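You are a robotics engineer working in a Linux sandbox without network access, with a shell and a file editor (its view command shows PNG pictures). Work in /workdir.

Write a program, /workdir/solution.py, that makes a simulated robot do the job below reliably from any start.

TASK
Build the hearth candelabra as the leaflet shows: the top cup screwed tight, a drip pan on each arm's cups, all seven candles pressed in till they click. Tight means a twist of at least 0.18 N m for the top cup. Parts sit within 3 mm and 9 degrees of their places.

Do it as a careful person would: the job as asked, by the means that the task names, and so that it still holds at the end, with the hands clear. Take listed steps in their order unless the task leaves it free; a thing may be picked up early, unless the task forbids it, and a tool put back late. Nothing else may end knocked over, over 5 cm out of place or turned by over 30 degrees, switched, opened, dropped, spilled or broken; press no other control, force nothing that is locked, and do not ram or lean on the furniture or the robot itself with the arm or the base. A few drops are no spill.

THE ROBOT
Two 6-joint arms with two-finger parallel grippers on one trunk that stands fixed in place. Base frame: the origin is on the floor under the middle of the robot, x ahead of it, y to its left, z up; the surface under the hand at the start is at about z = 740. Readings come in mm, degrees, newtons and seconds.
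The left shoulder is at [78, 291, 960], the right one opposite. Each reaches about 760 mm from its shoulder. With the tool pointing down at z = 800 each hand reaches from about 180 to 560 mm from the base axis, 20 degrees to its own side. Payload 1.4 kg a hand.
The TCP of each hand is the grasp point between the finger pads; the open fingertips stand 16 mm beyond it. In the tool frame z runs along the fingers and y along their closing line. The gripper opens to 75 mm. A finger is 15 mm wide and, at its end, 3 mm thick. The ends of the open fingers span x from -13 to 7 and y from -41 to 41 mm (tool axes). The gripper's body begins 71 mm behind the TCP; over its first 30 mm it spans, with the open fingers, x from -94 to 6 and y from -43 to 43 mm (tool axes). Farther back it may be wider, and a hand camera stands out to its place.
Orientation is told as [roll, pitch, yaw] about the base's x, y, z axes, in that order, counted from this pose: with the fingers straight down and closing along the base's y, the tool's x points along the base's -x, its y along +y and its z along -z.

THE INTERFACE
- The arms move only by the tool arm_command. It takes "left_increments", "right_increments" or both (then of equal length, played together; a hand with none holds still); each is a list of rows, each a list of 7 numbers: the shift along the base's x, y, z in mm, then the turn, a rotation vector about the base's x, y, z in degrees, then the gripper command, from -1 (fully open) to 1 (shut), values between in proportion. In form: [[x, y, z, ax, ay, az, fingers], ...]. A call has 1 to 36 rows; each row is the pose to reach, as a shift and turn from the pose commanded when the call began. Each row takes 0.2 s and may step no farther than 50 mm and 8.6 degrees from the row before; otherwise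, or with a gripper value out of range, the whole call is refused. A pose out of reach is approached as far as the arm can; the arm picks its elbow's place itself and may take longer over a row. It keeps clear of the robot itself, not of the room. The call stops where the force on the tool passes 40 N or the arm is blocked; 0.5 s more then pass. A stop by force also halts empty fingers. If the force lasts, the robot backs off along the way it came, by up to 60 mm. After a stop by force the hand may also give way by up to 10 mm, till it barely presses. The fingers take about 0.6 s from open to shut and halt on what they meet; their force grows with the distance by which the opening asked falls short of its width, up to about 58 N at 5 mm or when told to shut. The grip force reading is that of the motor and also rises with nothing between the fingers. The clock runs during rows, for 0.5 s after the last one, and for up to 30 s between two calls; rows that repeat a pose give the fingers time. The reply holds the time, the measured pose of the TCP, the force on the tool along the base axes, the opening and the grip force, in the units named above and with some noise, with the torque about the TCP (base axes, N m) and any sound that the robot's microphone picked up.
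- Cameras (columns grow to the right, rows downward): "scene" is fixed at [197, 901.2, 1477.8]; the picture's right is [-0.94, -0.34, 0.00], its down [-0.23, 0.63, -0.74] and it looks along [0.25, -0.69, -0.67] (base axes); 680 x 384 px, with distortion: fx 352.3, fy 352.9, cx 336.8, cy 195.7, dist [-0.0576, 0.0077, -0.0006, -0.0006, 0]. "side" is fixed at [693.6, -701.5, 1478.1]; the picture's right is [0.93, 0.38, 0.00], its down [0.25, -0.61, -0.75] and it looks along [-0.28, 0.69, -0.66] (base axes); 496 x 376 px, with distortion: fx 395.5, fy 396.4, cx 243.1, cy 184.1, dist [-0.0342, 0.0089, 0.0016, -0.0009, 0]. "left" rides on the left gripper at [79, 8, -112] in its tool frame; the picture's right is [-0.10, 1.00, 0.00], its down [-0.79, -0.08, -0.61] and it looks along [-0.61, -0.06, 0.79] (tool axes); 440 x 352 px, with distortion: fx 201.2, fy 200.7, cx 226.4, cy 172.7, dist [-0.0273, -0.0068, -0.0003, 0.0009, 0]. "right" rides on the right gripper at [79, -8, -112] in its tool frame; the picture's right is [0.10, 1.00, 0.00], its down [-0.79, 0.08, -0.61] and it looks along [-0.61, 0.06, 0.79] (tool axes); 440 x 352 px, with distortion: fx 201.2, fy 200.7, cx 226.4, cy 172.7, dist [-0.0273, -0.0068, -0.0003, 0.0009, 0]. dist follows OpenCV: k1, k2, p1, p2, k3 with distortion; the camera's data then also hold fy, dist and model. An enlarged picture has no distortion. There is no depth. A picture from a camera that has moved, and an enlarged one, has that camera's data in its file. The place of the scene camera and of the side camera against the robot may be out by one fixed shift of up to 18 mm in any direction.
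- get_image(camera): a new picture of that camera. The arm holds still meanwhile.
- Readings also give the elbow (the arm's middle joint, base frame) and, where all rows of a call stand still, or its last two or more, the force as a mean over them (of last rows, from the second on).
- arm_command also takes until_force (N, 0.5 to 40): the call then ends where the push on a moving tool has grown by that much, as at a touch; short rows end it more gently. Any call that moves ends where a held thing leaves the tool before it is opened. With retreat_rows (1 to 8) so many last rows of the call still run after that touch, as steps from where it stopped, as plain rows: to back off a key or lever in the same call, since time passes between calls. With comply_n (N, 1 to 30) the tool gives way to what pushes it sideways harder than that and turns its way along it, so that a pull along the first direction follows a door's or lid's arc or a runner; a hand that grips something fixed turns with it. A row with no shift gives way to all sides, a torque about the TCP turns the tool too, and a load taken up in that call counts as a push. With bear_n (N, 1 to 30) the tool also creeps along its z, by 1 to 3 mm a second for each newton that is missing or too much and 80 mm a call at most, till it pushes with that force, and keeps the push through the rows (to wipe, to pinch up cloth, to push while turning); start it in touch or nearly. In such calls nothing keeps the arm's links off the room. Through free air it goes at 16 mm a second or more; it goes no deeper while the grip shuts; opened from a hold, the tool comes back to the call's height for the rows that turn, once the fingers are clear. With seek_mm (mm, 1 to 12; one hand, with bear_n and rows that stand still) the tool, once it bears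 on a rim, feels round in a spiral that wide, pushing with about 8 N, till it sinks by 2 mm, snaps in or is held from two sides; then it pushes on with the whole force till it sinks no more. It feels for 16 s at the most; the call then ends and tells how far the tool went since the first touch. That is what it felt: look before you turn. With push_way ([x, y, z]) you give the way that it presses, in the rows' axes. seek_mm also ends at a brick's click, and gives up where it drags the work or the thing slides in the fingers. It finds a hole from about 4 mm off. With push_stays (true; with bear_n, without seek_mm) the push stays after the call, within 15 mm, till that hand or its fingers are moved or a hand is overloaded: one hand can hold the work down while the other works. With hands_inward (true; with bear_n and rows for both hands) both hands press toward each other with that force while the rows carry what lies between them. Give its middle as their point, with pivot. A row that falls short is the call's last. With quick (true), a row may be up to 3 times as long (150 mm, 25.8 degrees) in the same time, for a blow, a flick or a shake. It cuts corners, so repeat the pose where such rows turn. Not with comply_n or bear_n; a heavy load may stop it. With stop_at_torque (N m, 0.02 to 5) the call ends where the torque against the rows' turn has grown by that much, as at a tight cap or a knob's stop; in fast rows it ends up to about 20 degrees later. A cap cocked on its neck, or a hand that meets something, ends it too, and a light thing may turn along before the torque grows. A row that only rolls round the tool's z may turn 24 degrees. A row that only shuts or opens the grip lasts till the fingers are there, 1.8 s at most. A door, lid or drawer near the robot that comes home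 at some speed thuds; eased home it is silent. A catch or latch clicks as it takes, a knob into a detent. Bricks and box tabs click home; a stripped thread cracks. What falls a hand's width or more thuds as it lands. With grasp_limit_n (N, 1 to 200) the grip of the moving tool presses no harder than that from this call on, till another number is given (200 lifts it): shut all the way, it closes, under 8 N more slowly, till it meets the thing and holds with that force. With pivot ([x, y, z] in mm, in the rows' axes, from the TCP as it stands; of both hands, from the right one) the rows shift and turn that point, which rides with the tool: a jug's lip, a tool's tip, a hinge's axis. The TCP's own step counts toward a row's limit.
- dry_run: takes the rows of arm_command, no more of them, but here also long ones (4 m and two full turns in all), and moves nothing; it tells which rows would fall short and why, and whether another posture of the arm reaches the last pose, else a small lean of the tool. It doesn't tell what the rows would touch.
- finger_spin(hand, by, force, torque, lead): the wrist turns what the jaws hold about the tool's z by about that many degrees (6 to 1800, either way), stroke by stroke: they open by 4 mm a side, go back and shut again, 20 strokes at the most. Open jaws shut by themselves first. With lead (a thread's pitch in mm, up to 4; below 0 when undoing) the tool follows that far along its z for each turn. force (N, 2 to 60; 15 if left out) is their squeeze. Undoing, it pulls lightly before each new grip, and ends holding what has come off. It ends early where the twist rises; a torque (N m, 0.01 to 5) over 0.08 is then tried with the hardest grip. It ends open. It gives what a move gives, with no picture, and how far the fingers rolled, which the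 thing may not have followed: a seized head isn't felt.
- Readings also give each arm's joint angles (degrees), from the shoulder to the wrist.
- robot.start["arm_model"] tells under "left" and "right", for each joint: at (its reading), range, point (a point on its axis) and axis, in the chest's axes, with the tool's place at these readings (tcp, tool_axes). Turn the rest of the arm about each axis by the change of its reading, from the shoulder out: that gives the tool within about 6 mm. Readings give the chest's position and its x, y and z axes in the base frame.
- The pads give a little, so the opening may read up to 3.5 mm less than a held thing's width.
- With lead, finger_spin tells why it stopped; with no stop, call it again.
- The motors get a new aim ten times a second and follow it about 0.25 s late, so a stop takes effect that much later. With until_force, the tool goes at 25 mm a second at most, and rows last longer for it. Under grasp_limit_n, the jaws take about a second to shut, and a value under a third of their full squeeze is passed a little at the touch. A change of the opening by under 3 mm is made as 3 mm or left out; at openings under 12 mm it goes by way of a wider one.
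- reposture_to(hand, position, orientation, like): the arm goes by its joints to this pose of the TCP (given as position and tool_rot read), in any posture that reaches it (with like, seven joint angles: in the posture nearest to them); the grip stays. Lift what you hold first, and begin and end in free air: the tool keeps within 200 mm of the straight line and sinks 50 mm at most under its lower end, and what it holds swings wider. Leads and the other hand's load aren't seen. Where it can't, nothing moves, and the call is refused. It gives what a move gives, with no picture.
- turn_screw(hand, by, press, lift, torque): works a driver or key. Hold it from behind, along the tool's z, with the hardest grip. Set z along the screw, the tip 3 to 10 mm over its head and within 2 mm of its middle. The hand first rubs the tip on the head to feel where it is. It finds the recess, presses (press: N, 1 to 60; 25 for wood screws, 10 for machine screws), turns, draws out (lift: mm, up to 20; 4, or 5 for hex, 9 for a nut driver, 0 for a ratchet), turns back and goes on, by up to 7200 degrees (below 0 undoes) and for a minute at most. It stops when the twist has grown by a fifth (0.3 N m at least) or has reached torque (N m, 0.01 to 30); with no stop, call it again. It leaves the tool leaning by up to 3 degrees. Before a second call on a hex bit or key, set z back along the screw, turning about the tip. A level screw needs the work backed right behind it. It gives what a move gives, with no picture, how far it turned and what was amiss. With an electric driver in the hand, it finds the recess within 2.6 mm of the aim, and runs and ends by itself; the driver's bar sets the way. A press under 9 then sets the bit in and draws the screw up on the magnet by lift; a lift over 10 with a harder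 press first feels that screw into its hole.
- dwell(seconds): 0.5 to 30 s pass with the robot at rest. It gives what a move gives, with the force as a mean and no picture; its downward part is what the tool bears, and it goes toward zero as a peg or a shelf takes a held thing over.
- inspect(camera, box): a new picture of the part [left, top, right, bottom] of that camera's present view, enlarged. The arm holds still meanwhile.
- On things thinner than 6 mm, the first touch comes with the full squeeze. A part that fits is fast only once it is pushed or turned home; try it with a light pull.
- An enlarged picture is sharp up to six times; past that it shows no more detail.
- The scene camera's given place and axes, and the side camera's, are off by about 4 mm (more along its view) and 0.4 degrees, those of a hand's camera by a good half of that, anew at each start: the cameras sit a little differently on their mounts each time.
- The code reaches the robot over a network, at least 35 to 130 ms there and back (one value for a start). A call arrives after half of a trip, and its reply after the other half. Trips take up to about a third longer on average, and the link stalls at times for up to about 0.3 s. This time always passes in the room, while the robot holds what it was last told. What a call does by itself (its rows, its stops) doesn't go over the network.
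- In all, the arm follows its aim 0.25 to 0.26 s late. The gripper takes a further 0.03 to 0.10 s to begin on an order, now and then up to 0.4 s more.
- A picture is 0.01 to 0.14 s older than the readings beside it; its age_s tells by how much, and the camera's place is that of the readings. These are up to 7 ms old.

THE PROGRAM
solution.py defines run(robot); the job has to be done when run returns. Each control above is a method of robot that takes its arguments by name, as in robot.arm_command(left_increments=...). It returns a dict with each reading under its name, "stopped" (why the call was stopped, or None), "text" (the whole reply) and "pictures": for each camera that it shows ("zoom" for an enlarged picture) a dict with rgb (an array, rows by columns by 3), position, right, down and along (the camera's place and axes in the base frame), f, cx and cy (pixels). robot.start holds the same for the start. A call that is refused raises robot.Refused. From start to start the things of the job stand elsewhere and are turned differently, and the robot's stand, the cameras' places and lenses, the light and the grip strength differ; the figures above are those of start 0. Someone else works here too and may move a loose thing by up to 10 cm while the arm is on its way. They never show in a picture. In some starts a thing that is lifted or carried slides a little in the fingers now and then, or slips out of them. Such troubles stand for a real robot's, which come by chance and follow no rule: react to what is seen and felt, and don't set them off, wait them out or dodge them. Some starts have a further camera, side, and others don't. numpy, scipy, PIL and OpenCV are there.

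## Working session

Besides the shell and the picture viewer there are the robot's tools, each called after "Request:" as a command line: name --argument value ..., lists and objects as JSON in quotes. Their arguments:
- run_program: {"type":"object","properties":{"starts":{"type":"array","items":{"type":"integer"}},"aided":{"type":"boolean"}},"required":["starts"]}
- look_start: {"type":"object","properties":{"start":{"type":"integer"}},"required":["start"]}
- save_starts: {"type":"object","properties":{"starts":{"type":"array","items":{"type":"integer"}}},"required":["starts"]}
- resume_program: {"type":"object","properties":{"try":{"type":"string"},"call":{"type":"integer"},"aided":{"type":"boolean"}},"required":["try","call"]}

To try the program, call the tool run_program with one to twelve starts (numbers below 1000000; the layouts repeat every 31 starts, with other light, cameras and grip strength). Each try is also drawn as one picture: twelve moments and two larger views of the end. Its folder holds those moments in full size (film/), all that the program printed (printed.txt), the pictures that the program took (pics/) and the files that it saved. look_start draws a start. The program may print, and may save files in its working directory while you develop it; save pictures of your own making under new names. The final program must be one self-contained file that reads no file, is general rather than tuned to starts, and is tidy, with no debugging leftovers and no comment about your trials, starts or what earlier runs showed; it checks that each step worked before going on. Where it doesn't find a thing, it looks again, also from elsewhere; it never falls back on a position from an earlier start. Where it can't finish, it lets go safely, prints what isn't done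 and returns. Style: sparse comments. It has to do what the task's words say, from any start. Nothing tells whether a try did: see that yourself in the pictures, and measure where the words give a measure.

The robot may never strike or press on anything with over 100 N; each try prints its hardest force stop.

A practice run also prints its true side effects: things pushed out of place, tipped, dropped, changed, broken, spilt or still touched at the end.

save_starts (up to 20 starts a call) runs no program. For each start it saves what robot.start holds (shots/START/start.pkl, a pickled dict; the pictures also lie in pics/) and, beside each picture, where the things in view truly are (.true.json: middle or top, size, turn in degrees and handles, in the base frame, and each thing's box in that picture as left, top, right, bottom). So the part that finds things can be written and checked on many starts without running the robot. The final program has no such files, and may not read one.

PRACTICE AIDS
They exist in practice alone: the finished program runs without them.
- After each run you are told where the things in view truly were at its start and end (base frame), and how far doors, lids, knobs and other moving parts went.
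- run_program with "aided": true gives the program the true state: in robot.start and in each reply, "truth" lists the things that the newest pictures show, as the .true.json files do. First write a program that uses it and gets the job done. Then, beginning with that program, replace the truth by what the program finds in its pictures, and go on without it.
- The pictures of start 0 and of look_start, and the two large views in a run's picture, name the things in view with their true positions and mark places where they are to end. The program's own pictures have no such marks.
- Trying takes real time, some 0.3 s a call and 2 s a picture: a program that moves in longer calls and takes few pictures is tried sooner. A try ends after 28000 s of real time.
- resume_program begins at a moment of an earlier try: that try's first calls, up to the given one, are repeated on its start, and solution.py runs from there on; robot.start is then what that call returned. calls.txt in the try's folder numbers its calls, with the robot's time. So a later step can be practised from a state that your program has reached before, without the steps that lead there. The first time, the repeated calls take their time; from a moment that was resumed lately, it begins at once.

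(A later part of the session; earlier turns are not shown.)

```bash
cd /workdir && ./build.sh src/*.py exp/dev_base.py && cat exp/dev_base.py && cat src/l_build.py
```

```text
import pickle, traceback, time, io, os
import warnings; warnings.simplefilter('ignore')
np.set_printoptions(precision=2, suppress=True, linewidth=170)
class Rec:
    """Logs calls."""
    def __init__(s, robot):
        s.r=robot; s.start=robot.start; s.Refused=robot.Refused; s.calls=[]; s.notes=[]; s.n=0; s.truth=robot.start.get('truth'); s.fits=[]; s.t=robot.start.get('t',0)
    def __getattr__(s, name):
        if name.startswith('__'): raise AttributeError(name)
        def call(**k):
            s.n+=1
            r=getattr(s.r,name)(**k)
            if r.get('truth'): s.truth=r['truth']
            s.t=r.get('t',s.t)
            s.calls.append((s.n,name,k,{a:({c:{x:y for x,y in p.items() if x!='rgb'} for c,p in b.items()} if a=='pictures' and b else b) for a,b in r.items()}))
            if r.get('stopped'): say('STOP',name,r['stopped'])
            snd=[l for l in r.get('text','').split('\n') if 'sound' in l.lower() or 'heard' in l.lower()]
            if snd: say('SOUND',snd)
            return r
        return call
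REC=None
def say(*a):
    REC.notes.append(f'[{REC.n} {REC.t:.0f}s] '+' '.join(('%.2f'%x if isinstance(x,float) else str(x)) for x in a))
_locate=locate
def locate(pic,solids,T,pivot,spread,blockers=(),is_round=False,reach=np.inf):
    f=_locate(pic,solids,T,pivot,spread,blockers,is_round,reach)
    name=next((k.name for k in globals().values() if isinstance(k,Kind) and k.solids is solids),None) or next((k.name+'*'*(k.core.solids is solids) for k in ARMS if k.solids is solids or k.core.solids is solids),'gripper')
    d=twist_to(T,pivot,f.T)
    if reach==np.inf: say('  fit',name,'sup %.2f n %d'%(f.support,f.count),'d',d.round(1),'sd',np.sqrt(spread.diagonal()).round(1))
    REC.fits.append(dict(n=REC.n,name=name,cam=pic.T.copy(),T0=T.copy(),T=f.T.copy(),support=f.support,pivot=pivot,spread=spread,blockers=[(next((k.name for k in KINDS_ALL if k.solids is s),None) or ('g',round(2*abs(s[1].corners[0,1]))),w.copy()) for s,w in blockers if s is not PLATE[0]]))
    return f
KINDS_ALL=[k for k in list(globals().values()) if isinstance(k,Kind)]+ARMS
_upd=Belief.update
def upd(s,*a,**k):
    ok=_upd(s,*a,**k)
    if not ok: say('  GATED')
    return ok
Belief.update=upd
class Pk(pickle.Pickler):
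    def persistent_id(s,o):
        if isinstance(o,Rec): return 'robot'
        if isinstance(o,Kind): return 'kind:'+o.name
        if isinstance(o,Seat): return 'seat:%d'%[x is o for x in SEATS].index(True)
        if isinstance(o,type) and o.__name__ in globals() and globals()[o.__name__] is o and o.__module__==Kind.__module__: return 'class:'+o.__name__
    def reducer_override(s,o):
        if type(o).__module__==Kind.__module__ and not isinstance(o,type) and hasattr(o,'__dict__') and not callable(o):
            return object.__new__,(type(o),),o.__dict__
        return NotImplemented
class Upk(pickle.Unpickler):
    def persistent_load(s,k):
        if k=='robot': return REC
        if k.startswith('seat:'): return SEATS[int(k[5:])]
        if k.startswith('kind:'): return next(x for x in KINDS_ALL if x.name==k[5:])
        return globals()[k[6:]]
def snap(b,tag=''):
    with open(f'snap_{REC.n}.pkl','wb') as f: Pk(f).dump(b)
    say('SNAP',REC.n,tag)
def unsnap(path):
    b=Upk(open(path,'rb')).load(); REC.n=int(path.split('_')[-1][:-4]); return b
def from_truth(b,start):
    import json,glob
    seen={}
    for f in glob.glob(f'/workdir/shots/{start%31}/pics/*.true.json'):
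        for t in json.load(open(f))['things']: seen[(t['name'],tuple(t['centre']))]=t
    K={'candelabra foot':FOOT,'brass sleeve':SLEEVE,'drip pan':PAN,'top cup':CUP,'long iron arm':ARMS[0],'medium iron arm':ARMS[1],'short iron arm':ARMS[2]}
    cs=[]
    for t in seen.values():
        x,y,z=t['centre']; R=about('z',t['yaw'])
        if t['name']=='top cup': R=R@about('y',90); b.add(CUP,pose(vec(x,y,TABLE+15.7)-R[:,2]*20.5,R))
        elif t['name'] in K: b.add(K[t['name']],pose((x,y,TABLE),R))
        elif t['name']=='dinner candle': cs.append((vec(x,y,TABLE),R))
    p,R=max(cs,key=lambda c:c[0][1]); rack=b.add(RACK,pose(p,R)@pose((78,26,0)))
    e=pickle.load(open('/workdir/tmp/edges.pkl','rb'))[start%31]; b.table_edges=np.array([[-1,0,e[0]+3],[0,-1,e[1]+10],[0,1,-e[2]+10]],float)
    for h in RACK_HOLES[:7]: b.add(CANDLE,rack.T@pose(h),rack,SEATED)
def of(b,kind): return [t for t in b.things if t.kind is kind]
def err(h,T): return twist_to(T,np.zeros(3),h.pose).round(1)
def force(h): return np.array(h.reply[h.side+'_contact_force'])
def truth(name): return [(t['centre'],t['yaw'],t['tilt']) for t in REC.truth if t['name']==name] if isinstance(REC.truth,list) else [(t['centre'],t['yaw'],t['tilt']) for t in REC.truth['things'] if t['name']==name]
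job=run
def main(robot): job(robot)
def run(robot):
    global REC
    REC=Rec(robot); t0=time.time()
    try: main(REC)
    except Exception: say(traceback.format_exc()[-900:]); print(REC.notes[-1][-500:])
    finally:
        open('notes.txt','w').write('\n'.join(REC.notes)+'\n'); pickle.dump((REC.calls,REC.fits),open('log.pkl','wb')); print('calls',REC.n,'real',int(time.time()-t0),'cpu',int(time.process_time()))

def at(b,kind,x,y): return min(of(b,kind),key=lambda t:np.hypot(t.middle[0]-x,t.middle[1]-y))
def shot(robot,name=None,P=None,span=110,cam='side',start=0):
    if P is None: robot.get_image(camera=cam)
    else:
        pic=Picture(pickle.load(open(f'/workdir/shots/{start}/start.pkl','rb'))['pictures'][cam]); u=pic.project(np.array(P,float)); s=span*pic.scale(np.array(P,float))
        robot.inspect(camera=cam,box=[float(v) for v in (u[0]-s,u[1]-s*.75,u[0]+s,u[1]+s*.75)])
    if name: say('TRUTH',name,truth(name))
def traced(cls,*names):
    for name in names:
        def wrap_(f,name=name):
            def g(s,*a,**k):
                r=f(s,*a,**k)
                T=next((x for x in a if isinstance(x,np.ndarray) and x.shape==(4,4)),None); h=s if isinstance(s,Hand) else next((x for x in a if isinstance(x,Hand)),None)
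                say('   ',name,h.side[0] if h else '',*([T[:3,3].round(0),'err',err(h,T),'F',force(h).round(0)] if T is not None and h else [x for x in a if isinstance(x,(int,float))]),*(['w',h.width] if name=='fingers' else []))
                return r
            return g
        setattr(cls,name,wrap_(getattr(cls,name)))
traced(Hand,"slide","settle","fingers","resync"); traced(Bench,'travel')
# ---------------------------------------------------------------- putting parts together

THREAD_START, PITCH, CUP_GRIP, STROKE = 169.5, 1.25, 37.0, 113.0
TIGHT_READING = 0.48
# Shifts and turns with which a ring is tried where it catches on the rod's shoulder.
NUDGES = np.array([(0, 0, 0, 0, 0, 0), (2.5, 0, 0, 0, 2, 3), (-1.2, 2.2, 0, 0, -2, -3), (-1.2, -2.2, 0, 0, 0, 0)], float)


def target_of(bench, seat):
    """A ring may drop the last bit down the rod; the top cup is set on the start of its thread."""
    holder = bench.of(seat.holder)[0]
    if seat.kind is CUP:
        return Target(holder, pose((0, 0, THREAD_START)) @ CUP.spins, ROD_TOP + 14)
    drops = vec(0, *(drop for drop in (15, 30, 45) if seat.holder is FOOT and seat.z + drop < 140))
    return Target(holder, raised(place_of(seat), drops)[:, None] @ seat.kind.spins, seat.mouth + 14, drops[:, None] / 15,
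                  push=22.0 * (seat.kind is CANDLE))


def marker_of(bench, holder):
    """The long arm shows where the foot is, once it sits on the rod."""
    return next((t for t in bench.of(ARMS[0]) if t.home), holder.root)


def look_at_seat(bench, hand, seat, widely=False):
    holder = bench.of(seat.holder)[0]
    around = None if seat.holder is FOOT else vec(seat.x, 0, seat.mouth)
    return (bench.measure(hand, holder, unsettled(holder) if widely else None, around)
            or seat.kind in ARMS[1:] and bench.measure(hand, marker_of(bench, holder)))


def aim(bench, hand, seat, hover):
    """Brings the held thing to a pose over its holder, by looking at both; False if one of them has moved too far."""
    thing, holder, held = hand.held, bench.of(seat.holder)[0], hand.held.T
    bench.belief.doubt(holder, vec(0.3, 0.3, 0.15, 0.15, 0.15, 0.8), 1.0)
    if seat.kind in ARMS:
        # An arm right over the rod hides it.
        hand.slide(shifted(hand.pose, 30 * hand.pose[:3, 1] + 5 * UP))
    for attempt in range(7):
        if not look_at_held(bench, hand):
            raise Trouble(f"the {seat.name} isn't seen in the fingers")
        if np.linalg.norm(twist_to(held, np.zeros(3), thing.T)[3:]) > 5:
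            return False
        if not look_at_seat(bench, hand, seat, attempt == 0) and (attempt == 0 or seat.kind not in ARMS):
            find_foot(bench, hand)
            return False
        error = twist_to(holder.pose @ hover, np.zeros(3), thing.pose)
        say("  aim", error, np.sqrt(bench.belief.spread(against(thing, holder, thing.pose[:3, 3])).diagonal()))
        if np.linalg.norm(error[:2]) < seat.tolerance * (1 + attempt / 8) and np.linalg.norm(error[3:]) < 1.5 and attempt:
            break
        if np.linalg.norm(error[:2]) > 10:
            hand.slide(holder.pose @ raised(hover, 8) @ inv(thing.T))
        hand.settle(holder.pose @ hover @ inv(thing.T), seat.tolerance, 1 + (attempt > 1))
    return True


def find_foot(bench, hand):
    """Looks widely for the foot, or for the long arm on it; a bare foot that has been moved is to be placed anew."""
    foot = bench.of(FOOT)[0]
    before, marker, bare = foot.pose, marker_of(bench, foot), not any(t.seat for t in bench.things)
    hand.slide(raised(hand.pose, 50))
    if not bench.measure(hand, marker, {foot: MOVED}) and not look_round(bench, marker, {foot: MOVED}):
        if bare:
            bench.forget(foot)
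        raise Trouble("the foot isn't where it was")
    if bare and apart(foot.pose, before) > 15:
        foot.home = False
        raise Trouble("the foot has moved")


def descend(bench, hand, seat, place):
    """Slides the held thing down to its place, in stages; False if it meets something on the way."""
    thing, holder = hand.held, bench.of(seat.holder)[0]

    def local():
        return inv(holder.pose) @ thing.pose

    def lower(z, step, nudge=np.zeros(6), centre=False):
        z = max(z, place[2, 3] - (5 if seat.kind is CUP else 2))
        T = holder.pose @ at_height(place, z) @ pose(nudge[:3], turn(nudge[3:])) @ inv(thing.T)
        hand.slide(T, step)
        if seat.kind is PAN and z > place[2, 3] and local()[2, 3] > z + 7:
            # A pan that is pressed hard on the cup's rim swings in the fingers.
            hand.settle(raised(T, local()[2, 3] - z - 3), 2, 1, 1.0)
            hand.slide(T, step)
        elif local()[2, 3] > max(z + 5, place[2, 3] + 3) or centre and np.linalg.norm(local()[:2, 3]) > 1.2:
            hand.settle(T, 2, 1)
        say("  stage", z, local()[:3, 3])
        return local()[2, 3] < z + 7

    if seat.kind is SLEEVE or seat.kind in ARMS:
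        for nudge in NUDGES:
            if not lower(ROD_TOP - 10, 1.5, nudge, not nudge.any()):
                return False
            if lower(ROD_TOP - 31, 3.5, nudge):
                # A ring that sticks further down is let go there.
                all(lower(z, 3.5, nudge) for z in np.arange(ROD_TOP - 61, place[2, 3] - 30, -30))
                return True
        return False
    if not lower(seat.mouth - 10, 1.5) or seat.kind is not CUP and not lower(0, 3.5):
        return False
    if seat.kind is CUP:
        bench.belief.doubt(hand.play, 2 * PLAY, 1.0)
        look_at_seat(bench, hand, seat)
        say("  cup", local()[2, 3])
    return local()[2, 3] < place[2, 3] + (2.3 if seat.kind is CUP else 5)


def insert(bench, hand, seat):
    target, thing = target_of(bench, seat), hand.held
    for _ in range(4):
        place = carry(bench, hand, target)
        hover = at_height(place, seat.mouth + (9 if seat.kind is PAN else 6))
        if aim(bench, hand, seat, hover) and descend(bench, hand, seat, place):
            return place
        hand.slide(raised(hand.pose, max(target.hover + 6 - (inv(target.frame) @ thing.pose)[2, 3], 0)), 4)
        look_at_held(bench, hand)
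    raise Trouble(f"the {seat.name} doesn't go on")


def press(hand, T):
    """Pushes the held candle down at a tool pose, harder and harder, till it clicks."""
    q = hand.joints(T)
    for force in range(6, 29, 2):
        if "snap" in hand.heard:
            break
        hand.send([q + k * SHAKE for k in swings(0.6, 0.4, 2)] + [q] * 2, push=force)
        say("  push", force, hand.reply[hand.side + "_contact_force"], twist_to(T, np.zeros(3), hand.pose))
    hand.send([q] * 2)


def roll_to(hand, foot, z, angle, step, **options):
    """Rolls the upright tool round the rod to an angle, counted from the arm's plane; False where the torque stops it."""
    out = bearing(foot.pose[:3, 3] - shoulder(hand.side))
    now = wrap(bearing(-hand.pose[:3, 0]) - out)
    angles = np.linspace(now, angle, int(abs(angle - now) / step) + 2)[1:]
    return hand.follow(hand.joints(tool_pose(apply(foot.pose, (0, 0, z)), out + angles, 0)), **options)


def stroke(hand, foot, z, start, **options):
    """Grips the cup lightly at one angle and turns it to the opposite one; False where the torque stops that."""
    roll_to(hand, foot, z, start, 14)
    hand.fingers(0, grasp_limit_n=20)
    free = hand.width > 20 and roll_to(hand, foot, z - np.sign(start), -start, 12, **options)
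    say("  stroke", free, z, hand.width, hand.reply[hand.side + "_wrist_torque"], hand.reply[hand.side + "_contact_force"])
    hand.fingers(54)
    return free


def tighten(hand, foot, z):
    """Turns the cup on by small steps with the hardest grip; False if it still turns freely."""
    roll_to(hand, foot, z, 40, 14)
    hand.resync()
    hand.reach(pose(apply(foot.pose, (0, 0, z)), hand.pose[:3, :3]), 1.5)
    hand.fingers(0, grasp_limit_n=200)
    T, twist = hand.pose, 0.0
    for angle in np.arange(3, 46, 1.5):
        hand.send([hand.joints(pose(T[:3, 3], about("z", -angle) @ T[:3, :3]))] * 2)
        twist = hand.reply[hand.side + "_wrist_torque"][2]
        say("  twist", angle, twist, twist_to(T, np.zeros(3), hand.pose)[5])
        if twist > TIGHT_READING:
            break
    hand.send([hand.q] * 2)
    hand.fingers(54)
    return twist > TIGHT_READING


def screw_on(bench, cup):
    """Runs the cup down its thread, stroke by stroke with a light grip, and tightens it."""
    foot = cup.parent
    hand = bench.hands[spans(foot.middle).argmin()]

    def grip_height():
        bench.belief.doubt(cup, SEATED * [0.3, 0.3, 4, 0.3, 0.3, 0], 1.0)
        if not (look_at_seat(bench, hand, cup.seat) and bench.measure(hand, cup, {cup: PERCHED})):
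            hand.slide(raised(hand.pose, 20))
            confirm(bench, hand, cup)
        say("  cup height", cup.T[:3, 3], cup.T[2, 2])
        return cup.T[2, 3] + CUP_GRIP

    bench.park(bench.other(hand))
    hand.opening = 54.0
    over = tool_pose(apply(cup.pose, (0, 0, CUP_GRIP)), bearing(foot.middle - shoulder(hand.side)) + 105, 0)
    bench.travel(hand, raised(over, 30))
    z = grip_height()
    hand.reach(pose(apply(foot.pose, (0, 0, z)), over[:3, :3]), 1.5)
    z = grip_height()
    for _ in range(20):
        free = stroke(hand, foot, z, STROKE, stop_at_torque=0.12)
        z = max(z - PITCH * 2 * STROKE / 360, cup.seat.z + CUP_GRIP) if free else grip_height()
        if not free and z > cup.seat.z + CUP_GRIP + 3:
            stroke(hand, foot, z, -STROKE)
        elif not free and tighten(hand, foot, z):
            bench.attach(cup, foot.pose @ place_of(cup.seat), foot, SEATED * [1, 1, 6, 1, 1, 1])
            hand.slide(raised(hand.pose, 30))
            cup.home = confirm(bench, hand, cup)
            break
    if not cup.home:
        raise Trouble("the top cup doesn't get tight")


def confirm(bench, hand, thing):
    """Looks whether a part that was let go sits in its place."""
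    seat = thing.seat
    seen = bench.measure(hand, thing, {thing: PERCHED}) or look_round(bench, thing, {thing: PERCHED})
    off = thing.T[:3, 3] - place_of(seat)[:3, 3]
    if not seen or off[2] < -8:
        bench.forget(thing)
        raise Trouble(f"the {seat.name} isn't on the candelabra")
    say("  seated", seat.name, off, thing.T[2, 2])
    return np.linalg.norm(off) < 3 and thing.T[2, 2] > math.cos(math.radians(7))


def release(bench, hand, seat, place):
    """Lets the held part go at its seat and lifts the hand off it. A candle has to have clicked; the cup is still loose."""
    thing, holder = hand.held, bench.of(seat.holder)[0]
    thing.seat, thing.home = seat, seat.kind is CANDLE and "snap" in hand.heard
    rise = seat.mouth + 14 - (inv(holder.pose) @ thing.pose)[2, 3]
    let_go(bench, hand, holder.pose @ at_height(place, THREAD_START if seat.kind is CUP else seat.z), holder, SEATED)
    hand.slide(raised(hand.pose, max(rise, hover_over(thing, hand.pose))))
    if thing.home:
        bench.measure(hand, thing)
    elif confirm(bench, hand, thing) and seat.kind not in (CUP, CANDLE):
        thing.home = True
    elif seat.kind is not CUP:
        raise Trouble(f"the {seat.name} isn't home")


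def choose(bench, seat):
    """The part that is best brought to a seat and the plan for it; where none can be, something is shifted first."""
    target, ghosts = target_of(bench, seat), ghosts_at(bench.of(FOOT)[0].pose)

    def is_handy(thing):
        plan = bench.plan(thing, target)
        return plan is not None and plan.merit > (-1.5 - len(thing.tries) if seat.kind is CUP else -np.inf)

    for _ in range(8):
        parts = [t for t in bench.of(seat.kind) if t.seat is None]
        plans = [(bench.plan(t, target), t) for t in parts]
        best = max(((plan, t) for plan, t in plans if plan), key=lambda item: item[0].merit, default=None)
        if best and is_handy(best[1]):
            return best
        stops = ((t, next_stop(bench, t, functools.partial(is_handy, t), ghosts)) for t in parts)
        thing, stop = next(((t, stop) for t, stop in stops if stop), (None, None))
        if stop:
            move(bench, thing, stop)
        elif best:
            return best
        elif not any(t.kind is PAN and drag(bench, t, ghosts) or clear_way(bench, t, ghosts) for t in parts):
            break
    for thing in parts + loose_parts(bench):
        bench.forget(thing)
    raise Trouble(f"no {seat.kind.name} can be brought to its place")


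def nearest_place(target, thing):
    return min(target.places, key=lambda T: np.linalg.norm(twist_to(target.frame @ T, np.zeros(3), thing.pose)))


def fit_part(bench, seat):
    """Brings a part to its seat, or takes hold of the one that is there but isn't home, and puts it home."""
    target = target_of(bench, seat)
    thing = next((t for t in bench.things if t.seat is seat), None)
    if thing is None:
        plan, thing = choose(bench, seat)
        say("FIT", seat.name, thing.middle, plan.hand.side, plan.merit, plan.grasp.cost)
        pick(bench, thing, plan)
        place = insert(bench, plan.hand, seat)
    elif seat.kind is CUP:
        return screw_on(bench, thing)
    elif confirm(bench, bench.latest, thing) and seat.kind is not CANDLE:
        thing.home = True
        return
    else:
        plan = bench.plan(thing, target)
        say("REFIT", seat.name, thing.T[:3, 3])
        if plan is None:
            raise Trouble(f"the {seat.name} isn't home and can't be reached")
        grip(bench, thing, plan)
        place = nearest_place(target, thing)
        plan.hand.settle(target.frame @ place @ inv(thing.T), 2, 1)
    if seat.kind is CANDLE:
        press(plan.hand, target.frame @ place @ inv(thing.T))
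    release(bench, plan.hand, seat, place)


# ---------------------------------------------------------------- the job

def undone(bench):
    return [seat for seat in SEATS if not any(t.seat is seat and t.home for t in bench.things)]


def put_aside(bench, hand):
    thing = hand.held
    thing.seat = None
    look_at_held(bench, hand)
    ghosts = [g for foot in bench.of(FOOT) if foot.home for g in ghosts_at(foot.pose)]
    stops = (stop for tilt in thing.kind.tilts for _, stop in stops_for(bench, thing, ghosts, tilt))
    for stop in itertools.chain(stops, [] if thing.origin is None else [table_target(thing.kind, thing.origin)]):
        if bench.puts(hand, stop, inv(thing.T), hand.held_width, bench.space()).max() > -np.inf:
            return set_down(bench, hand, stop)
    raise Trouble(f"there is no place for the {thing.kind.name}")


def free_hand(bench, hand):
    """Gets a hand empty and away from the things; a part that is in its seat, or may have fallen into it, is left there."""
    thing, seat = hand.held, [*undone(bench), SEATS[-1]][0]
    if thing and thing.kind is seat.kind and bench.of(FOOT):
        target = target_of(bench, seat)
        place, local = nearest_place(target, thing), inv(target.frame) @ thing.pose
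        if np.linalg.norm((local - place)[:2, 3]) < 8 and (hand.dropped or local[2, 3] < seat.mouth - 3):
            return release(bench, hand, seat, place)
    if hand.dropped:
        bench.forget(thing)
        hand.held = None
    if bench.space().clearance(hand.spheres(hand.q, hand.width)) < 15 or hand.held:
        if not hand.held:
            hand.fingers(max(hand.opening, hand.held_width + FINGER_ROOM))
        hand.slide(raised(hand.pose, 40))
    if hand.held:
        put_aside(bench, hand)


def next_step(bench, failures):
    if failures or bench.table_edges is None:
        if bench.table_edges is not None:
            look_back(bench, bench.latest)
        survey(bench, [bench.latest, bench.other(bench.latest)])
    if FOOT in bench.missing() or RACK in bench.missing():
        raise Trouble("the foot or the rack isn't found")
    foot = bench.of(FOOT)[0]
    if not foot.home:
        return place_foot(bench)
    if 0 < failures < 4:
        make_room(bench, ghosts_at(foot.pose))
    fit_part(bench, undone(bench)[0])


def run(robot):
    bench = Bench(robot)
    for hand in bench.hands:
        bench.calibrate(hand)
    work(bench)


def work(bench):
    failures, trouble, robot = 0, None, bench.hands[0].robot
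    for _ in range(80):
        if not undone(bench) or failures == 8:
            break
        try:
            for hand in bench.hands if failures else ():
                free_hand(bench, hand)
            if undone(bench):
                next_step(bench, failures)
            failures = 0
            snap(bench)
        except (Trouble, robot.Refused) as error:
            failures, trouble = failures + 1, error
            say("TROUBLE", error)
            bench.loosen()
    for tidy, hand in itertools.product([free_hand, Bench.park] if failures else [Bench.park], bench.hands):
        with contextlib.suppress(Trouble, robot.Refused):
            tidy(bench, hand)
    if undone(bench):
        print(f"Stopped: {trouble}. Not done: {', '.join(seat.name for seat in undone(bench))}.")
    else:
        print("The candelabra is built.")
```

Request:
run_program --starts '[309,310,311,312,313,314,315,316,317,318,319,320]' --aided true

```text
start 309: the program ran to its end; ended at 2036 s after 1008 calls; force stops 0; side effects: none; picture: runs/036_start309/film.png
truly, at the start (base frame, mm): candelabra foot middle [558.0, -88.0, 827.0], turned 20.0 degrees; brass sleeve middle [419.0, 70.0, 754.0], turned 165.0 degrees; long iron arm middle [485.0, 283.0, 760.0], turned 3.0 degrees; brass sleeve middle [373.0, 28.0, 754.0], turned -169.0 degrees; medium iron arm middle [406.0, 216.0, 760.0], turned -1.0 degrees; brass sleeve middle [579.0, 89.0, 754.0], turned -130.0 degrees; short iron arm middle [468.0, 454.0, 760.0], turned 27.0 degrees; drip pan middle [319.0, -245.0, 745.0], turned 144.0 degrees; drip pan middle [346.0, -160.0, 745.0], turned -165.0 degrees; drip pan middle [431.0, -228.0, 745.0], turned -62.0 degrees; drip pan middle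 [355.0, -65.0, 745.0], turned -72.0 degrees; drip pan middle [416.0, -326.0, 745.0], turned -73.0 degrees; drip pan middle [525.0, -555.0, 745.0], turned -54.0 degrees; top cup middle [330.0, 79.0, 756.0], turned -8.0 degrees; dinner candle middle [535.0, -289.0, 794.0], turned -89.0 degrees; dinner candle middle [536.0, -341.0, 794.0], turned -89.0 degrees
truly, at the end (base frame, mm): candelabra foot middle [330.0, 19.0, 827.0], turned 0.0 degrees; brass sleeve middle [329.0, 19.0, 832.0], turned 22.0 degrees; long iron arm middle [330.0, 19.0, 824.0], turned 61.0 degrees; brass sleeve middle [330.0, 18.0, 790.0], turned 88.0 degrees; medium iron arm middle [329.0, 19.0, 866.0], turned -60.0 degrees; brass sleeve middle [329.0, 20.0, 874.0], turned -150.0 degrees; short iron arm middle [330.0, 19.0, 908.0], turned 0.0 degrees; drip pan middle [277.0, 110.0, 867.0], turned -59.0 degrees; drip pan middle [395.0, 138.0, 825.0], turned -80.0 degrees; drip pan middle [382.0, -72.0, 867.0], turned 13.0 degrees; drip pan middle [263.0, -100.0, 825.0], turned -94.0 degrees; drip pan middle [255.0, 19.0, 909.0], turned -142.0 degrees; drip pan middle [404.0, 18.0, 909.0], turned 16.0 degrees; top cup middle [330.0, 19.0, 922.0], turned 85.0 degrees; dinner candle middle [264.0, -99.0, 870.0], turned -121.0 degrees; dinner candle middle [277.0, 110.0, 912.0], turned -26.0 degrees
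The candelabra is built.
calls 1008 real 2265 cpu 118

start 310: the program ran to its end; ended at 1804 s after 902 calls; force stops 0; side effects: none; picture: runs/036_start310/film.png
truly, at the start (base frame, mm): candelabra foot middle [483.0, 116.0, 827.0], turned 91.0 degrees; brass sleeve middle [242.0, 247.0, 754.0], turned 20.0 degrees; long iron arm middle [515.0, 433.0, 760.0], turned 0.0 degrees; brass sleeve middle [450.0, 263.0, 754.0], turned 71.0 degrees; medium iron arm middle [473.0, 339.0, 760.0], turned 1.0 degrees; brass sleeve middle [359.0, 53.0, 754.0], turned 158.0 degrees; short iron arm middle [344.0, 578.0, 760.0], turned 23.0 degrees; drip pan middle [281.0, 10.0, 745.0], turned 154.0 degrees; drip pan middle [430.0, -53.0, 745.0], turned 163.0 degrees; drip pan middle [343.0, -252.0, 745.0], turned 151.0 degrees; drip pan middle [391.0, 239.0, 745.0], turned 92.0 degrees; drip pan middle [356.0, -400.0, 745.0], turned 13.0 degrees; drip pan middle [542.0, -8.0, 745.0], turned -50.0 degrees; top cup middle [325.0, 203.0, 756.0], turned -78.0 degrees; dinner candle middle [490.0, -135.0, 794.0], turned -94.0 degrees; dinner candle middle [486.0, -187.0, 794.0], turned -94.0 degrees
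truly, at the end (base frame, mm): candelabra foot middle [320.0, 25.0, 827.0], turned 60.0 degrees; brass sleeve middle [320.0, 25.0, 790.0], turned 80.0 degrees; long iron arm middle [320.0, 25.0, 824.0], turned -120.0 degrees; brass sleeve middle [321.0, 24.0, 874.0], turned 34.0 degrees; medium iron arm middle [320.0, 25.0, 866.0], turned -60.0 degrees; brass sleeve middle [320.0, 25.0, 832.0], turned 40.0 degrees; short iron arm middle [320.0, 25.0, 908.0], turned 0.0 degrees; drip pan middle [373.0, -66.0, 867.0], turned 80.0 degrees; drip pan middle [244.0, 25.0, 909.0], turned 138.0 degrees; drip pan middle [251.0, -92.0, 825.0], turned 151.0 degrees; drip pan middle [387.0, 141.0, 825.0], turned 116.0 degrees; drip pan middle [268.0, 116.0, 867.0], turned -168.0 degrees; drip pan middle [395.0, 24.0, 909.0], turned -40.0 degrees; top cup middle [320.0, 25.0, 922.0], turned 101.0 degrees; dinner candle middle [252.0, -92.0, 870.0], turned -121.0 degrees; dinner candle middle [320.0, 25.0, 969.0], turned -48.0 degrees
The candelabra is built.
calls 902 real 2056 cpu 91

start 311: the program ran to its end; ended at 2073 s after 1010 calls; force stops 0; side effects: none; picture: runs/036_start311/film.png
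truly, at the start (base frame, mm): candelabra foot middle [432.0, 305.0, 827.0], turned -7.0 degrees; brass sleeve middle [406.0, 161.0, 754.0], turned 71.0 degrees; long iron arm middle [330.0, 613.0, 760.0], turned -6.0 degrees; brass sleeve middle [544.0, 35.0, 754.0], turned -126.0 degrees; medium iron arm middle [302.0, 436.0, 760.0], turned -6.0 degrees; brass sleeve middle [268.0, -36.0, 754.0], turned -155.0 degrees; short iron arm middle [439.0, 524.0, 760.0], turned 3.0 degrees; drip pan middle [337.0, 171.0, 745.0], turned -68.0 degrees; drip pan middle [376.0, -218.0, 745.0], turned -178.0 degrees; drip pan middle [415.0, -320.0, 745.0], turned 171.0 degrees; drip pan middle [253.0, -177.0, 745.0], turned -66.0 degrees; drip pan middle [259.0, 74.0, 745.0], turned -104.0 degrees; drip pan middle [230.0, -272.0, 745.0], turned 79.0 degrees; top cup middle [260.0, 258.0, 756.0], turned 19.0 degrees; dinner candle middle [473.0, -51.0, 794.0], turned -91.0 degrees; dinner candle middle [472.0, -103.0, 794.0], turned -91.0 degrees
truly, at the end (base frame, mm): candelabra foot middle [420.0, 163.0, 827.0], turned -60.0 degrees; brass sleeve middle [420.0, 163.0, 832.0], turned -27.0 degrees; long iron arm middle [420.0, 163.0, 824.0], turned 0.0 degrees; brass sleeve middle [420.0, 163.0, 874.0], turned -87.0 degrees; medium iron arm middle [420.0, 163.0, 866.0], turned 60.0 degrees; brass sleeve middle [421.0, 162.0, 790.0], turned 113.0 degrees; short iron arm middle [420.0, 162.0, 908.0], turned -60.0 degrees; drip pan middle [382.0, 228.0, 909.0], turned -164.0 degrees; drip pan middle [474.0, 253.0, 867.0], turned -132.0 degrees; drip pan middle [367.0, 71.0, 867.0], turned -143.0 degrees; drip pan middle [556.0, 162.0, 825.0], turned -19.0 degrees;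 drip pan middle [285.0, 163.0, 825.0], turned -92.0 degrees; drip pan middle [459.0, 97.0, 909.0], turned -150.0 degrees; top cup middle [420.0, 163.0, 922.0], turned 77.0 degrees; dinner candle middle [555.0, 162.0, 870.0], turned -73.0 degrees; dinner candle middle [473.0, 253.0, 912.0], turned -61.0 degrees
The candelabra is built.
calls 1010 real 2229 cpu 104

start 312: the program ran to its end; ended at 1865 s after 890 calls; force stops 0; side effects: none; picture: runs/036_start312/film.png
truly, at the start (base frame, mm): candelabra foot middle [518.0, 162.0, 827.0], turned 92.0 degrees; brass sleeve middle [297.0, 189.0, 754.0], turned 25.0 degrees; long iron arm middle [479.0, 490.0, 760.0], turned 11.0 degrees; brass sleeve middle [398.0, 183.0, 754.0], turned -62.0 degrees; medium iron arm middle [437.0, 406.0, 760.0], turned 1.0 degrees; brass sleeve middle [388.0, 125.0, 754.0], turned 116.0 degrees; short iron arm middle [442.0, 625.0, 760.0], turned 11.0 degrees; drip pan middle [304.0, 21.0, 745.0], turned 28.0 degrees; drip pan middle [275.0, -66.0, 745.0], turned -132.0 degrees; drip pan middle [228.0, -178.0, 745.0], turned 81.0 degrees; drip pan middle [348.0, -379.0, 745.0], turned -140.0 degrees; drip pan middle [394.0, -169.0, 745.0], turned 93.0 degrees; drip pan middle [286.0, -280.0, 745.0], turned 170.0 degrees; top cup middle [435.0, 46.0, 756.0], turned 74.0 degrees; dinner candle middle [465.0, -75.0, 794.0], turned -74.0 degrees; dinner candle middle [480.0, -125.0, 794.0], turned -74.0 degrees
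truly, at the end (base frame, mm): candelabra foot middle [308.0, 104.0, 827.0], turned 75.0 degrees; brass sleeve middle [309.0, 104.0, 874.0], turned 15.0 degrees; long iron arm middle [308.0, 104.0, 824.0], turned -105.0 degrees; brass sleeve middle [309.0, 104.0, 832.0], turned 8.0 degrees; medium iron arm middle [309.0, 104.0, 866.0], turned -45.0 degrees; brass sleeve middle [309.0, 104.0, 790.0], turned 127.0 degrees; short iron arm middle [308.0, 104.0, 908.0], turned 14.0 degrees; drip pan middle [236.0, 85.0, 909.0], turned 52.0 degrees; drip pan middle [343.0, 235.0, 825.0], turned 26.0 degrees; drip pan middle [383.0, 30.0, 867.0], turned -25.0 degrees; drip pan middle [272.0, -27.0, 825.0], turned -101.0 degrees; drip pan middle [381.0, 123.0, 909.0], turned 120.0 degrees; drip pan middle [234.0, 178.0, 867.0], turned 3.0 degrees; top cup middle [308.0, 104.0, 922.0], turned -77.0 degrees; dinner candle middle [344.0, 234.0, 870.0], turned -70.0 degrees; dinner candle middle [234.0, 178.0, 912.0], turned -34.0 degrees
The candelabra is built.
calls 890 real 2103 cpu 91

start 313: the program ran to its end; ended at 1788 s after 893 calls; force stops 0; side effects: none; picture: runs/036_start313/film.png
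truly, at the start (base frame, mm): candelabra foot middle [325.0, 230.0, 827.0], turned -138.0 degrees; brass sleeve middle [525.0, 233.0, 754.0], turned 107.0 degrees; long iron arm middle [467.0, 531.0, 760.0], turned 1.0 degrees; brass sleeve middle [339.0, 380.0, 754.0], turned -93.0 degrees; medium iron arm middle [424.0, 453.0, 760.0], turned -5.0 degrees; brass sleeve middle [513.0, 131.0, 754.0], turned -25.0 degrees; short iron arm middle [366.0, 701.0, 760.0], turned -167.0 degrees; drip pan middle [456.0, 70.0, 745.0], turned -96.0 degrees; drip pan middle [351.0, 31.0, 745.0], turned 54.0 degrees; drip pan middle [499.0, -247.0, 745.0], turned -114.0 degrees; drip pan middle [586.0, 68.0, 745.0], turned 28.0 degrees; drip pan middle [281.0, -125.0, 745.0], turned 52.0 degrees; drip pan middle [408.0, -160.0, 745.0], turned -178.0 degrees; top cup middle [539.0, 335.0, 756.0], turned -57.0 degrees; dinner candle middle [474.0, -10.0, 794.0], turned -90.0 degrees; dinner candle middle [474.0, -62.0, 794.0], turned -90.0 degrees
truly, at the end (base frame, mm): candelabra foot middle [325.0, 230.0, 827.0], turned -138.0 degrees; brass sleeve middle [325.0, 230.0, 832.0], turned 89.0 degrees; long iron arm middle [325.0, 230.0, 824.0], turned 41.0 degrees; brass sleeve middle [325.0, 230.0, 790.0], turned 152.0 degrees; medium iron arm middle [325.0, 230.0, 866.0], turned -80.0 degrees; brass sleeve middle [325.0, 230.0, 874.0], turned -9.0 degrees; short iron arm middle [325.0, 230.0, 908.0], turned 160.0 degrees; drip pan middle [343.0, 128.0, 867.0], turned -165.0 degrees; drip pan middle [426.0, 319.0, 825.0], turned 144.0 degrees; drip pan middle [223.0, 141.0, 825.0], turned -136.0 degrees; drip pan middle [255.0, 255.0, 909.0], turned 13.0 degrees; drip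 pan middle [306.0, 333.0, 867.0], turned 102.0 degrees; drip pan middle [396.0, 205.0, 909.0], turned 175.0 degrees; top cup middle [325.0, 230.0, 922.0], turned -28.0 degrees; dinner candle middle [427.0, 319.0, 870.0], turned -79.0 degrees; dinner candle middle [255.0, 256.0, 954.0], turned -101.0 degrees
The candelabra is built.
calls 893 real 2072 cpu 97

start 314: the program ran to its end; ended at 2047 s after 1034 calls; force stops 0; side effects: none; picture: runs/036_start314/film.png
truly, at the start (base frame, mm): candelabra foot middle [454.0, 17.0, 827.0], turned -89.0 degrees; brass sleeve middle [505.0, 131.0, 754.0], turned -19.0 degrees; long iron arm middle [500.0, 338.0, 760.0], turned 176.0 degrees; brass sleeve middle [347.0, 148.0, 754.0], turned 80.0 degrees; medium iron arm middle [420.0, 260.0, 760.0], turned -2.0 degrees; brass sleeve middle [579.0, 5.0, 754.0], turned 86.0 degrees; short iron arm middle [426.0, 480.0, 760.0], turned -109.0 degrees; drip pan middle [278.0, -185.0, 745.0], turned 113.0 degrees; drip pan middle [293.0, -6.0, 745.0], turned -142.0 degrees; drip pan middle [357.0, -334.0, 745.0], turned 8.0 degrees; drip pan middle [480.0, -110.0, 745.0], turned -62.0 degrees; drip pan middle [488.0, -489.0, 745.0], turned 57.0 degrees; drip pan middle [265.0, -343.0, 745.0], turned -112.0 degrees; top cup middle [400.0, 187.0, 756.0], turned 96.0 degrees; dinner candle middle [482.0, -204.0, 794.0], turned -94.0 degrees; dinner candle middle [479.0, -256.0, 794.0], turned -94.0 degrees
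truly, at the end (base frame, mm): candelabra foot middle [321.0, -12.0, 827.0], turned -120.0 degrees; brass sleeve middle [320.0, -13.0, 832.0], turned -41.0 degrees; long iron arm middle [321.0, -13.0, 824.0], turned -120.0 degrees; brass sleeve middle [320.0, -13.0, 790.0], turned 90.0 degrees; medium iron arm middle [321.0, -13.0, 866.0], turned -60.0 degrees; brass sleeve middle [321.0, -13.0, 874.0], turned 131.0 degrees; short iron arm middle [321.0, -12.0, 908.0], turned 180.0 degrees; drip pan middle [374.0, -103.0, 867.0], turned 63.0 degrees; drip pan middle [268.0, 77.0, 867.0], turned -81.0 degrees; drip pan middle [395.0, -13.0, 909.0], turned 54.0 degrees; drip pan middle [252.0, -130.0, 825.0], turned -80.0 degrees; drip pan middle [389.0, 105.0, 825.0], turned 112.0 degrees; drip pan middle [245.0, -12.0, 909.0], turned -139.0 degrees; top cup middle [321.0, -12.0, 922.0], turned -12.0 degrees; dinner candle middle [321.0, -12.0, 969.0], turned -49.0 degrees; dinner candle middle [246.0, -12.0, 954.0], turned -36.0 degrees
The candelabra is built.
calls 1034 real 2296 cpu 109

start 315: the program ran to its end; ended at 1863 s after 878 calls; force stops 0; side effects: none; picture: runs/036_start315/film.png
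truly, at the start (base frame, mm): candelabra foot middle [496.0, 47.0, 827.0], turned -94.0 degrees; brass sleeve middle [307.0, 236.0, 754.0], turned 177.0 degrees; long iron arm middle [496.0, 308.0, 760.0], turned 18.0 degrees; brass sleeve middle [665.0, 49.0, 754.0], turned 74.0 degrees; medium iron arm middle [494.0, 199.0, 760.0], turned -3.0 degrees; brass sleeve middle [615.0, -87.0, 754.0], turned 147.0 degrees; short iron arm middle [507.0, 519.0, 760.0], turned 176.0 degrees; drip pan middle [417.0, -187.0, 745.0], turned -71.0 degrees; drip pan middle [355.0, -75.0, 745.0], turned 166.0 degrees; drip pan middle [388.0, -483.0, 745.0], turned -134.0 degrees; drip pan middle [669.0, -334.0, 745.0], turned -107.0 degrees; drip pan middle [442.0, -81.0, 745.0], turned -105.0 degrees; drip pan middle [443.0, -353.0, 745.0], turned -137.0 degrees; top cup middle [371.0, 116.0, 756.0], turned 88.0 degrees; dinner candle middle [536.0, -165.0, 794.0], turned -93.0 degrees; dinner candle middle [533.0, -217.0, 794.0], turned -93.0 degrees
truly, at the end (base frame, mm): candelabra foot middle [324.0, -17.0, 827.0], turned -121.0 degrees; brass sleeve middle [323.0, -17.0, 790.0], turned -64.0 degrees; long iron arm middle [324.0, -17.0, 824.0], turned 59.0 degrees; brass sleeve middle [324.0, -17.0, 874.0], turned 55.0 degrees; medium iron arm middle [324.0, -17.0, 866.0], turned -61.0 degrees; brass sleeve middle [323.0, -17.0, 832.0], turned 177.0 degrees; short iron arm middle [324.0, -17.0, 908.0], turned 179.0 degrees; drip pan middle [274.0, 76.0, 867.0], turned -13.0 degrees; drip pan middle [394.0, 98.0, 825.0], turned 163.0 degrees; drip pan middle [253.0, -133.0, 825.0], turned -89.0 degrees; drip pan middle [399.0, -18.0, 909.0], turned -99.0 degrees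; drip pan middle [374.0, -109.0, 867.0], turned -167.0 degrees; drip pan middle [248.0, -15.0, 909.0], turned -78.0 degrees; top cup middle [324.0, -17.0, 922.0], turned 80.0 degrees; dinner candle middle [374.0, -109.0, 912.0], turned -145.0 degrees; dinner candle middle [273.0, 75.0, 912.0], turned -38.0 degrees
The candelabra is built.
calls 878 real 2072 cpu 87

start 316: the program ran to its end; ended at 1912 s after 936 calls; force stops 0; side effects: none; picture: runs/036_start316/film.png
truly, at the start (base frame, mm): candelabra foot middle [399.0, -104.0, 827.0], turned 2.0 degrees; brass sleeve middle [228.0, -133.0, 754.0], turned -9.0 degrees; long iron arm middle [339.0, 286.0, 760.0], turned 10.0 degrees; brass sleeve middle [266.0, -41.0, 754.0], turned 84.0 degrees; medium iron arm middle [336.0, 168.0, 760.0], turned -8.0 degrees; brass sleeve middle [541.0, -16.0, 754.0], turned 69.0 degrees; short iron arm middle [370.0, 468.0, 760.0], turned 113.0 degrees; drip pan middle [315.0, -453.0, 745.0], turned -55.0 degrees; drip pan middle [401.0, -544.0, 745.0], turned 88.0 degrees; drip pan middle [221.0, -325.0, 745.0], turned -6.0 degrees; drip pan middle [200.0, -406.0, 745.0], turned 83.0 degrees; drip pan middle [537.0, -118.0, 745.0], turned 178.0 degrees; drip pan middle [621.0, -306.0, 745.0], turned -168.0 degrees; top cup middle [487.0, 53.0, 756.0], turned -175.0 degrees; dinner candle middle [420.0, -262.0, 794.0], turned -90.0 degrees; dinner candle middle [421.0, -314.0, 794.0], turned -90.0 degrees
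truly, at the end (base frame, mm): candelabra foot middle [311.0, -19.0, 827.0], turned 25.0 degrees; brass sleeve middle [310.0, -19.0, 790.0], turned 29.0 degrees; long iron arm middle [310.0, -19.0, 824.0], turned -97.0 degrees; brass sleeve middle [310.0, -19.0, 832.0], turned -166.0 degrees; medium iron arm middle [311.0, -19.0, 866.0], turned 145.0 degrees; brass sleeve middle [310.0, -19.0, 874.0], turned 81.0 degrees; short iron arm middle [310.0, -19.0, 908.0], turned -153.0 degrees; drip pan middle [327.0, 115.0, 825.0], turned 28.0 degrees; drip pan middle [294.0, -153.0, 825.0], turned 158.0 degrees; drip pan middle [397.0, -79.0, 867.0], turned -42.0 degrees; drip pan middle [244.0, -54.0, 909.0], turned -142.0 degrees; drip pan middle [224.0, 41.0, 867.0], turned -3.0 degrees; drip pan middle [377.0, 15.0, 909.0], turned -94.0 degrees; top cup middle [311.0, -19.0, 922.0], turned -78.0 degrees; dinner candle middle [244.0, -53.0, 954.0], turned -45.0 degrees; dinner candle middle [295.0, -153.0, 870.0], turned -61.0 degrees
The candelabra is built.
calls 936 real 2146 cpu 101

start 317: the program ran to its end; ended at 1797 s after 854 calls; force stops 0; side effects: none; picture: runs/036_start317/film.png
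truly, at the start (base frame, mm): candelabra foot middle [470.0, 123.0, 827.0], turned -115.0 degrees; brass sleeve middle [424.0, 251.0, 754.0], turned 10.0 degrees; long iron arm middle [533.0, 479.0, 760.0], turned 180.0 degrees; brass sleeve middle [502.0, 265.0, 754.0], turned 139.0 degrees; medium iron arm middle [444.0, 365.0, 760.0], turned -2.0 degrees; brass sleeve middle [596.0, 50.0, 754.0], turned -97.0 degrees; short iron arm middle [474.0, 618.0, 760.0], turned -121.0 degrees; drip pan middle [292.0, -299.0, 745.0], turned 145.0 degrees; drip pan middle [430.0, -259.0, 745.0], turned -117.0 degrees; drip pan middle [293.0, 4.0, 745.0], turned 5.0 degrees; drip pan middle [456.0, -44.0, 745.0], turned -155.0 degrees; drip pan middle [321.0, 109.0, 745.0], turned 99.0 degrees; drip pan middle [379.0, -167.0, 745.0], turned 51.0 degrees; top cup middle [335.0, 520.0, 756.0], turned 143.0 degrees; dinner candle middle [599.0, -66.0, 794.0], turned -112.0 degrees; dinner candle middle [580.0, -114.0, 794.0], turned -112.0 degrees
truly, at the end (base frame, mm): candelabra foot middle [327.0, 40.0, 827.0], turned -120.0 degrees; brass sleeve middle [327.0, 40.0, 790.0], turned -85.0 degrees; long iron arm middle [327.0, 40.0, 824.0], turned 60.0 degrees; brass sleeve middle [327.0, 40.0, 832.0], turned 78.0 degrees; medium iron arm middle [327.0, 40.0, 866.0], turned -61.0 degrees; brass sleeve middle [327.0, 40.0, 874.0], turned -124.0 degrees; short iron arm middle [327.0, 40.0, 908.0], turned 179.0 degrees; drip pan middle [258.0, -77.0, 825.0], turned 157.0 degrees; drip pan middle [252.0, 41.0, 909.0], turned -92.0 degrees; drip pan middle [276.0, 132.0, 867.0], turned 14.0 degrees; drip pan middle [401.0, 39.0, 909.0], turned -156.0 degrees; drip pan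 middle [396.0, 156.0, 825.0], turned 135.0 degrees; drip pan middle [379.0, -52.0, 867.0], turned -10.0 degrees; top cup middle [327.0, 40.0, 922.0], turned 145.0 degrees; dinner candle middle [252.0, 41.0, 954.0], turned -71.0 degrees; dinner candle middle [276.0, 131.0, 912.0], turned -61.0 degrees
The candelabra is built.
calls 854 real 2083 cpu 81

start 318: the program ran to its end; ended at 1652 s after 830 calls; force stops 0; side effects: none; picture: runs/036_start318/film.png
truly, at the start (base frame, mm): candelabra foot middle [496.0, 3.0, 827.0], turned 171.0 degrees; brass sleeve middle [604.0, 127.0, 754.0], turned 17.0 degrees; long iron arm middle [504.0, 266.0, 760.0], turned 2.0 degrees; brass sleeve middle [621.0, 24.0, 754.0], turned 158.0 degrees; medium iron arm middle [421.0, 174.0, 760.0], turned 0.0 degrees; brass sleeve middle [621.0, 179.0, 754.0], turned -5.0 degrees; short iron arm middle [429.0, 423.0, 760.0], turned -97.0 degrees; drip pan middle [355.0, -75.0, 745.0], turned -149.0 degrees; drip pan middle [363.0, -160.0, 745.0], turned 70.0 degrees; drip pan middle [348.0, -358.0, 745.0], turned 33.0 degrees; drip pan middle [640.0, -80.0, 745.0], turned -9.0 degrees; drip pan middle [357.0, -252.0, 745.0], turned -142.0 degrees; drip pan middle [580.0, -164.0, 745.0], turned 51.0 degrees; top cup middle [547.0, 374.0, 756.0], turned 67.0 degrees; dinner candle middle [517.0, -267.0, 794.0], turned -110.0 degrees; dinner candle middle [499.0, -315.0, 794.0], turned -110.0 degrees
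truly, at the end (base frame, mm): candelabra foot middle [330.0, 23.0, 827.0], turned 135.0 degrees; brass sleeve middle [330.0, 23.0, 790.0], turned -160.0 degrees; long iron arm middle [330.0, 23.0, 824.0], turned -46.0 degrees; brass sleeve middle [330.0, 23.0, 874.0], turned 157.0 degrees; medium iron arm middle [330.0, 23.0, 866.0], turned 14.0 degrees; brass sleeve middle [330.0, 24.0, 832.0], turned -35.0 degrees; short iron arm middle [330.0, 23.0, 908.0], turned 74.0 degrees; drip pan middle [432.0, 49.0, 867.0], turned -143.0 degrees; drip pan middle [235.0, 120.0, 825.0], turned 166.0 degrees; drip pan middle [229.0, -2.0, 867.0], turned -170.0 degrees; drip pan middle [310.0, -48.0, 909.0], turned 17.0 degrees; drip pan middle [425.0, -74.0, 825.0], turned -159.0 degrees; drip pan middle [351.0, 95.0, 909.0], turned 89.0 degrees; top cup middle [330.0, 23.0, 922.0], turned -9.0 degrees; dinner candle middle [309.0, -49.0, 954.0], turned -58.0 degrees; dinner candle middle [350.0, 95.0, 954.0], turned -57.0 degrees
The candelabra is built.
calls 830 real 1993 cpu 86

start 319: the program ran to its end; ended at 1818 s after 889 calls; force stops 0; side effects: none; picture: runs/036_start319/film.png
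truly, at the start (base frame, mm): candelabra foot middle [475.0, 64.0, 827.0], turned 157.0 degrees; brass sleeve middle [667.0, 349.0, 754.0], turned -164.0 degrees; long iron arm middle [435.0, 259.0, 760.0], turned -1.0 degrees; brass sleeve middle [301.0, -78.0, 754.0], turned -51.0 degrees; medium iron arm middle [442.0, 198.0, 760.0], turned 1.0 degrees; brass sleeve middle [298.0, 85.0, 754.0], turned 108.0 degrees; short iron arm middle [392.0, 354.0, 760.0], turned -178.0 degrees; drip pan middle [327.0, -305.0, 745.0], turned -83.0 degrees; drip pan middle [470.0, -253.0, 745.0], turned -103.0 degrees; drip pan middle [350.0, -399.0, 745.0], turned -40.0 degrees; drip pan middle [542.0, -163.0, 745.0], turned -147.0 degrees; drip pan middle [348.0, -548.0, 745.0], turned 9.0 degrees; drip pan middle [539.0, -537.0, 745.0], turned -39.0 degrees; top cup middle [548.0, 437.0, 756.0], turned 18.0 degrees; dinner candle middle [545.0, -262.0, 794.0], turned -88.0 degrees; dinner candle middle [547.0, -314.0, 794.0], turned -88.0 degrees
truly, at the end (base frame, mm): candelabra foot middle [352.0, 39.0, 827.0], turned -166.0 degrees; brass sleeve middle [352.0, 38.0, 874.0], turned 151.0 degrees; long iron arm middle [352.0, 38.0, 824.0], turned -47.0 degrees; brass sleeve middle [352.0, 39.0, 832.0], turned 132.0 degrees; medium iron arm middle [352.0, 38.0, 866.0], turned 14.0 degrees; brass sleeve middle [353.0, 39.0, 790.0], turned -11.0 degrees; short iron arm middle [352.0, 38.0, 908.0], turned 74.0 degrees; drip pan middle [259.0, 136.0, 825.0], turned 63.0 degrees; drip pan middle [332.0, -33.0, 909.0], turned -167.0 degrees; drip pan middle [251.0, 15.0, 867.0], turned 44.0 degrees; drip pan middle [374.0, 111.0, 909.0], turned -113.0 degrees; drip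 pan middle [444.0, -60.0, 825.0], turned 117.0 degrees; drip pan middle [455.0, 64.0, 867.0], turned 32.0 degrees; top cup middle [352.0, 39.0, 922.0], turned -162.0 degrees; dinner candle middle [259.0, 136.0, 870.0], turned -32.0 degrees; dinner candle middle [250.0, 14.0, 912.0], turned -107.0 degrees
The candelabra is built.
calls 889 real 2137 cpu 89

start 320: the program ran to its end; ended at 2095 s after 1061 calls; force stops 0; side effects: none; picture: runs/036_start320/film.png
truly, at the start (base frame, mm): candelabra foot middle [482.0, 140.0, 827.0], turned 156.0 degrees; brass sleeve middle [289.0, -30.0, 754.0], turned -71.0 degrees; long iron arm middle [377.0, 373.0, 760.0], turned 4.0 degrees; brass sleeve middle [402.0, 532.0, 754.0], turned -83.0 degrees; medium iron arm middle [420.0, 289.0, 760.0], turned 2.0 degrees; brass sleeve middle [342.0, 95.0, 754.0], turned -6.0 degrees; short iron arm middle [535.0, 468.0, 760.0], turned 176.0 degrees; drip pan middle [298.0, -111.0, 745.0], turned -136.0 degrees; drip pan middle [301.0, -479.0, 745.0], turned 22.0 degrees; drip pan middle [288.0, -249.0, 745.0], turned 162.0 degrees; drip pan middle [378.0, -12.0, 745.0], turned -29.0 degrees; drip pan middle [376.0, -193.0, 745.0], turned -91.0 degrees; drip pan middle [610.0, -153.0, 745.0], turned -164.0 degrees; top cup middle [266.0, 175.0, 756.0], turned 137.0 degrees; dinner candle middle [476.0, -88.0, 794.0], turned -87.0 degrees; dinner candle middle [479.0, -140.0, 794.0], turned -87.0 degrees
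truly, at the end (base frame, mm): candelabra foot middle [323.0, 96.0, 827.0], turned 120.0 degrees; brass sleeve middle [323.0, 96.0, 832.0], turned -167.0 degrees; long iron arm middle [323.0, 96.0, 824.0], turned -120.0 degrees; brass sleeve middle [322.0, 96.0, 874.0], turned -155.0 degrees; medium iron arm middle [323.0, 96.0, 866.0], turned -60.0 degrees; brass sleeve middle [323.0, 96.0, 790.0], turned -126.0 degrees; short iron arm middle [323.0, 96.0, 908.0], turned 179.0 degrees; drip pan middle [391.0, 213.0, 825.0], turned -4.0 degrees; drip pan middle [248.0, 97.0, 909.0], turned -123.0 degrees; drip pan middle [254.0, -20.0, 825.0], turned 161.0 degrees; drip pan middle [375.0, 4.0, 867.0], turned -114.0 degrees; drip pan middle [398.0, 94.0, 909.0], turned -67.0 degrees; drip pan middle [271.0, 188.0, 867.0], turned -117.0 degrees; top cup middle [323.0, 96.0, 922.0], turned -30.0 degrees; dinner candle middle [391.0, 213.0, 870.0], turned -35.0 degrees; dinner candle middle [375.0, 5.0, 912.0], turned -60.0 degrees
The candelabra is built.
calls 1061 real 2427 cpu 118
```

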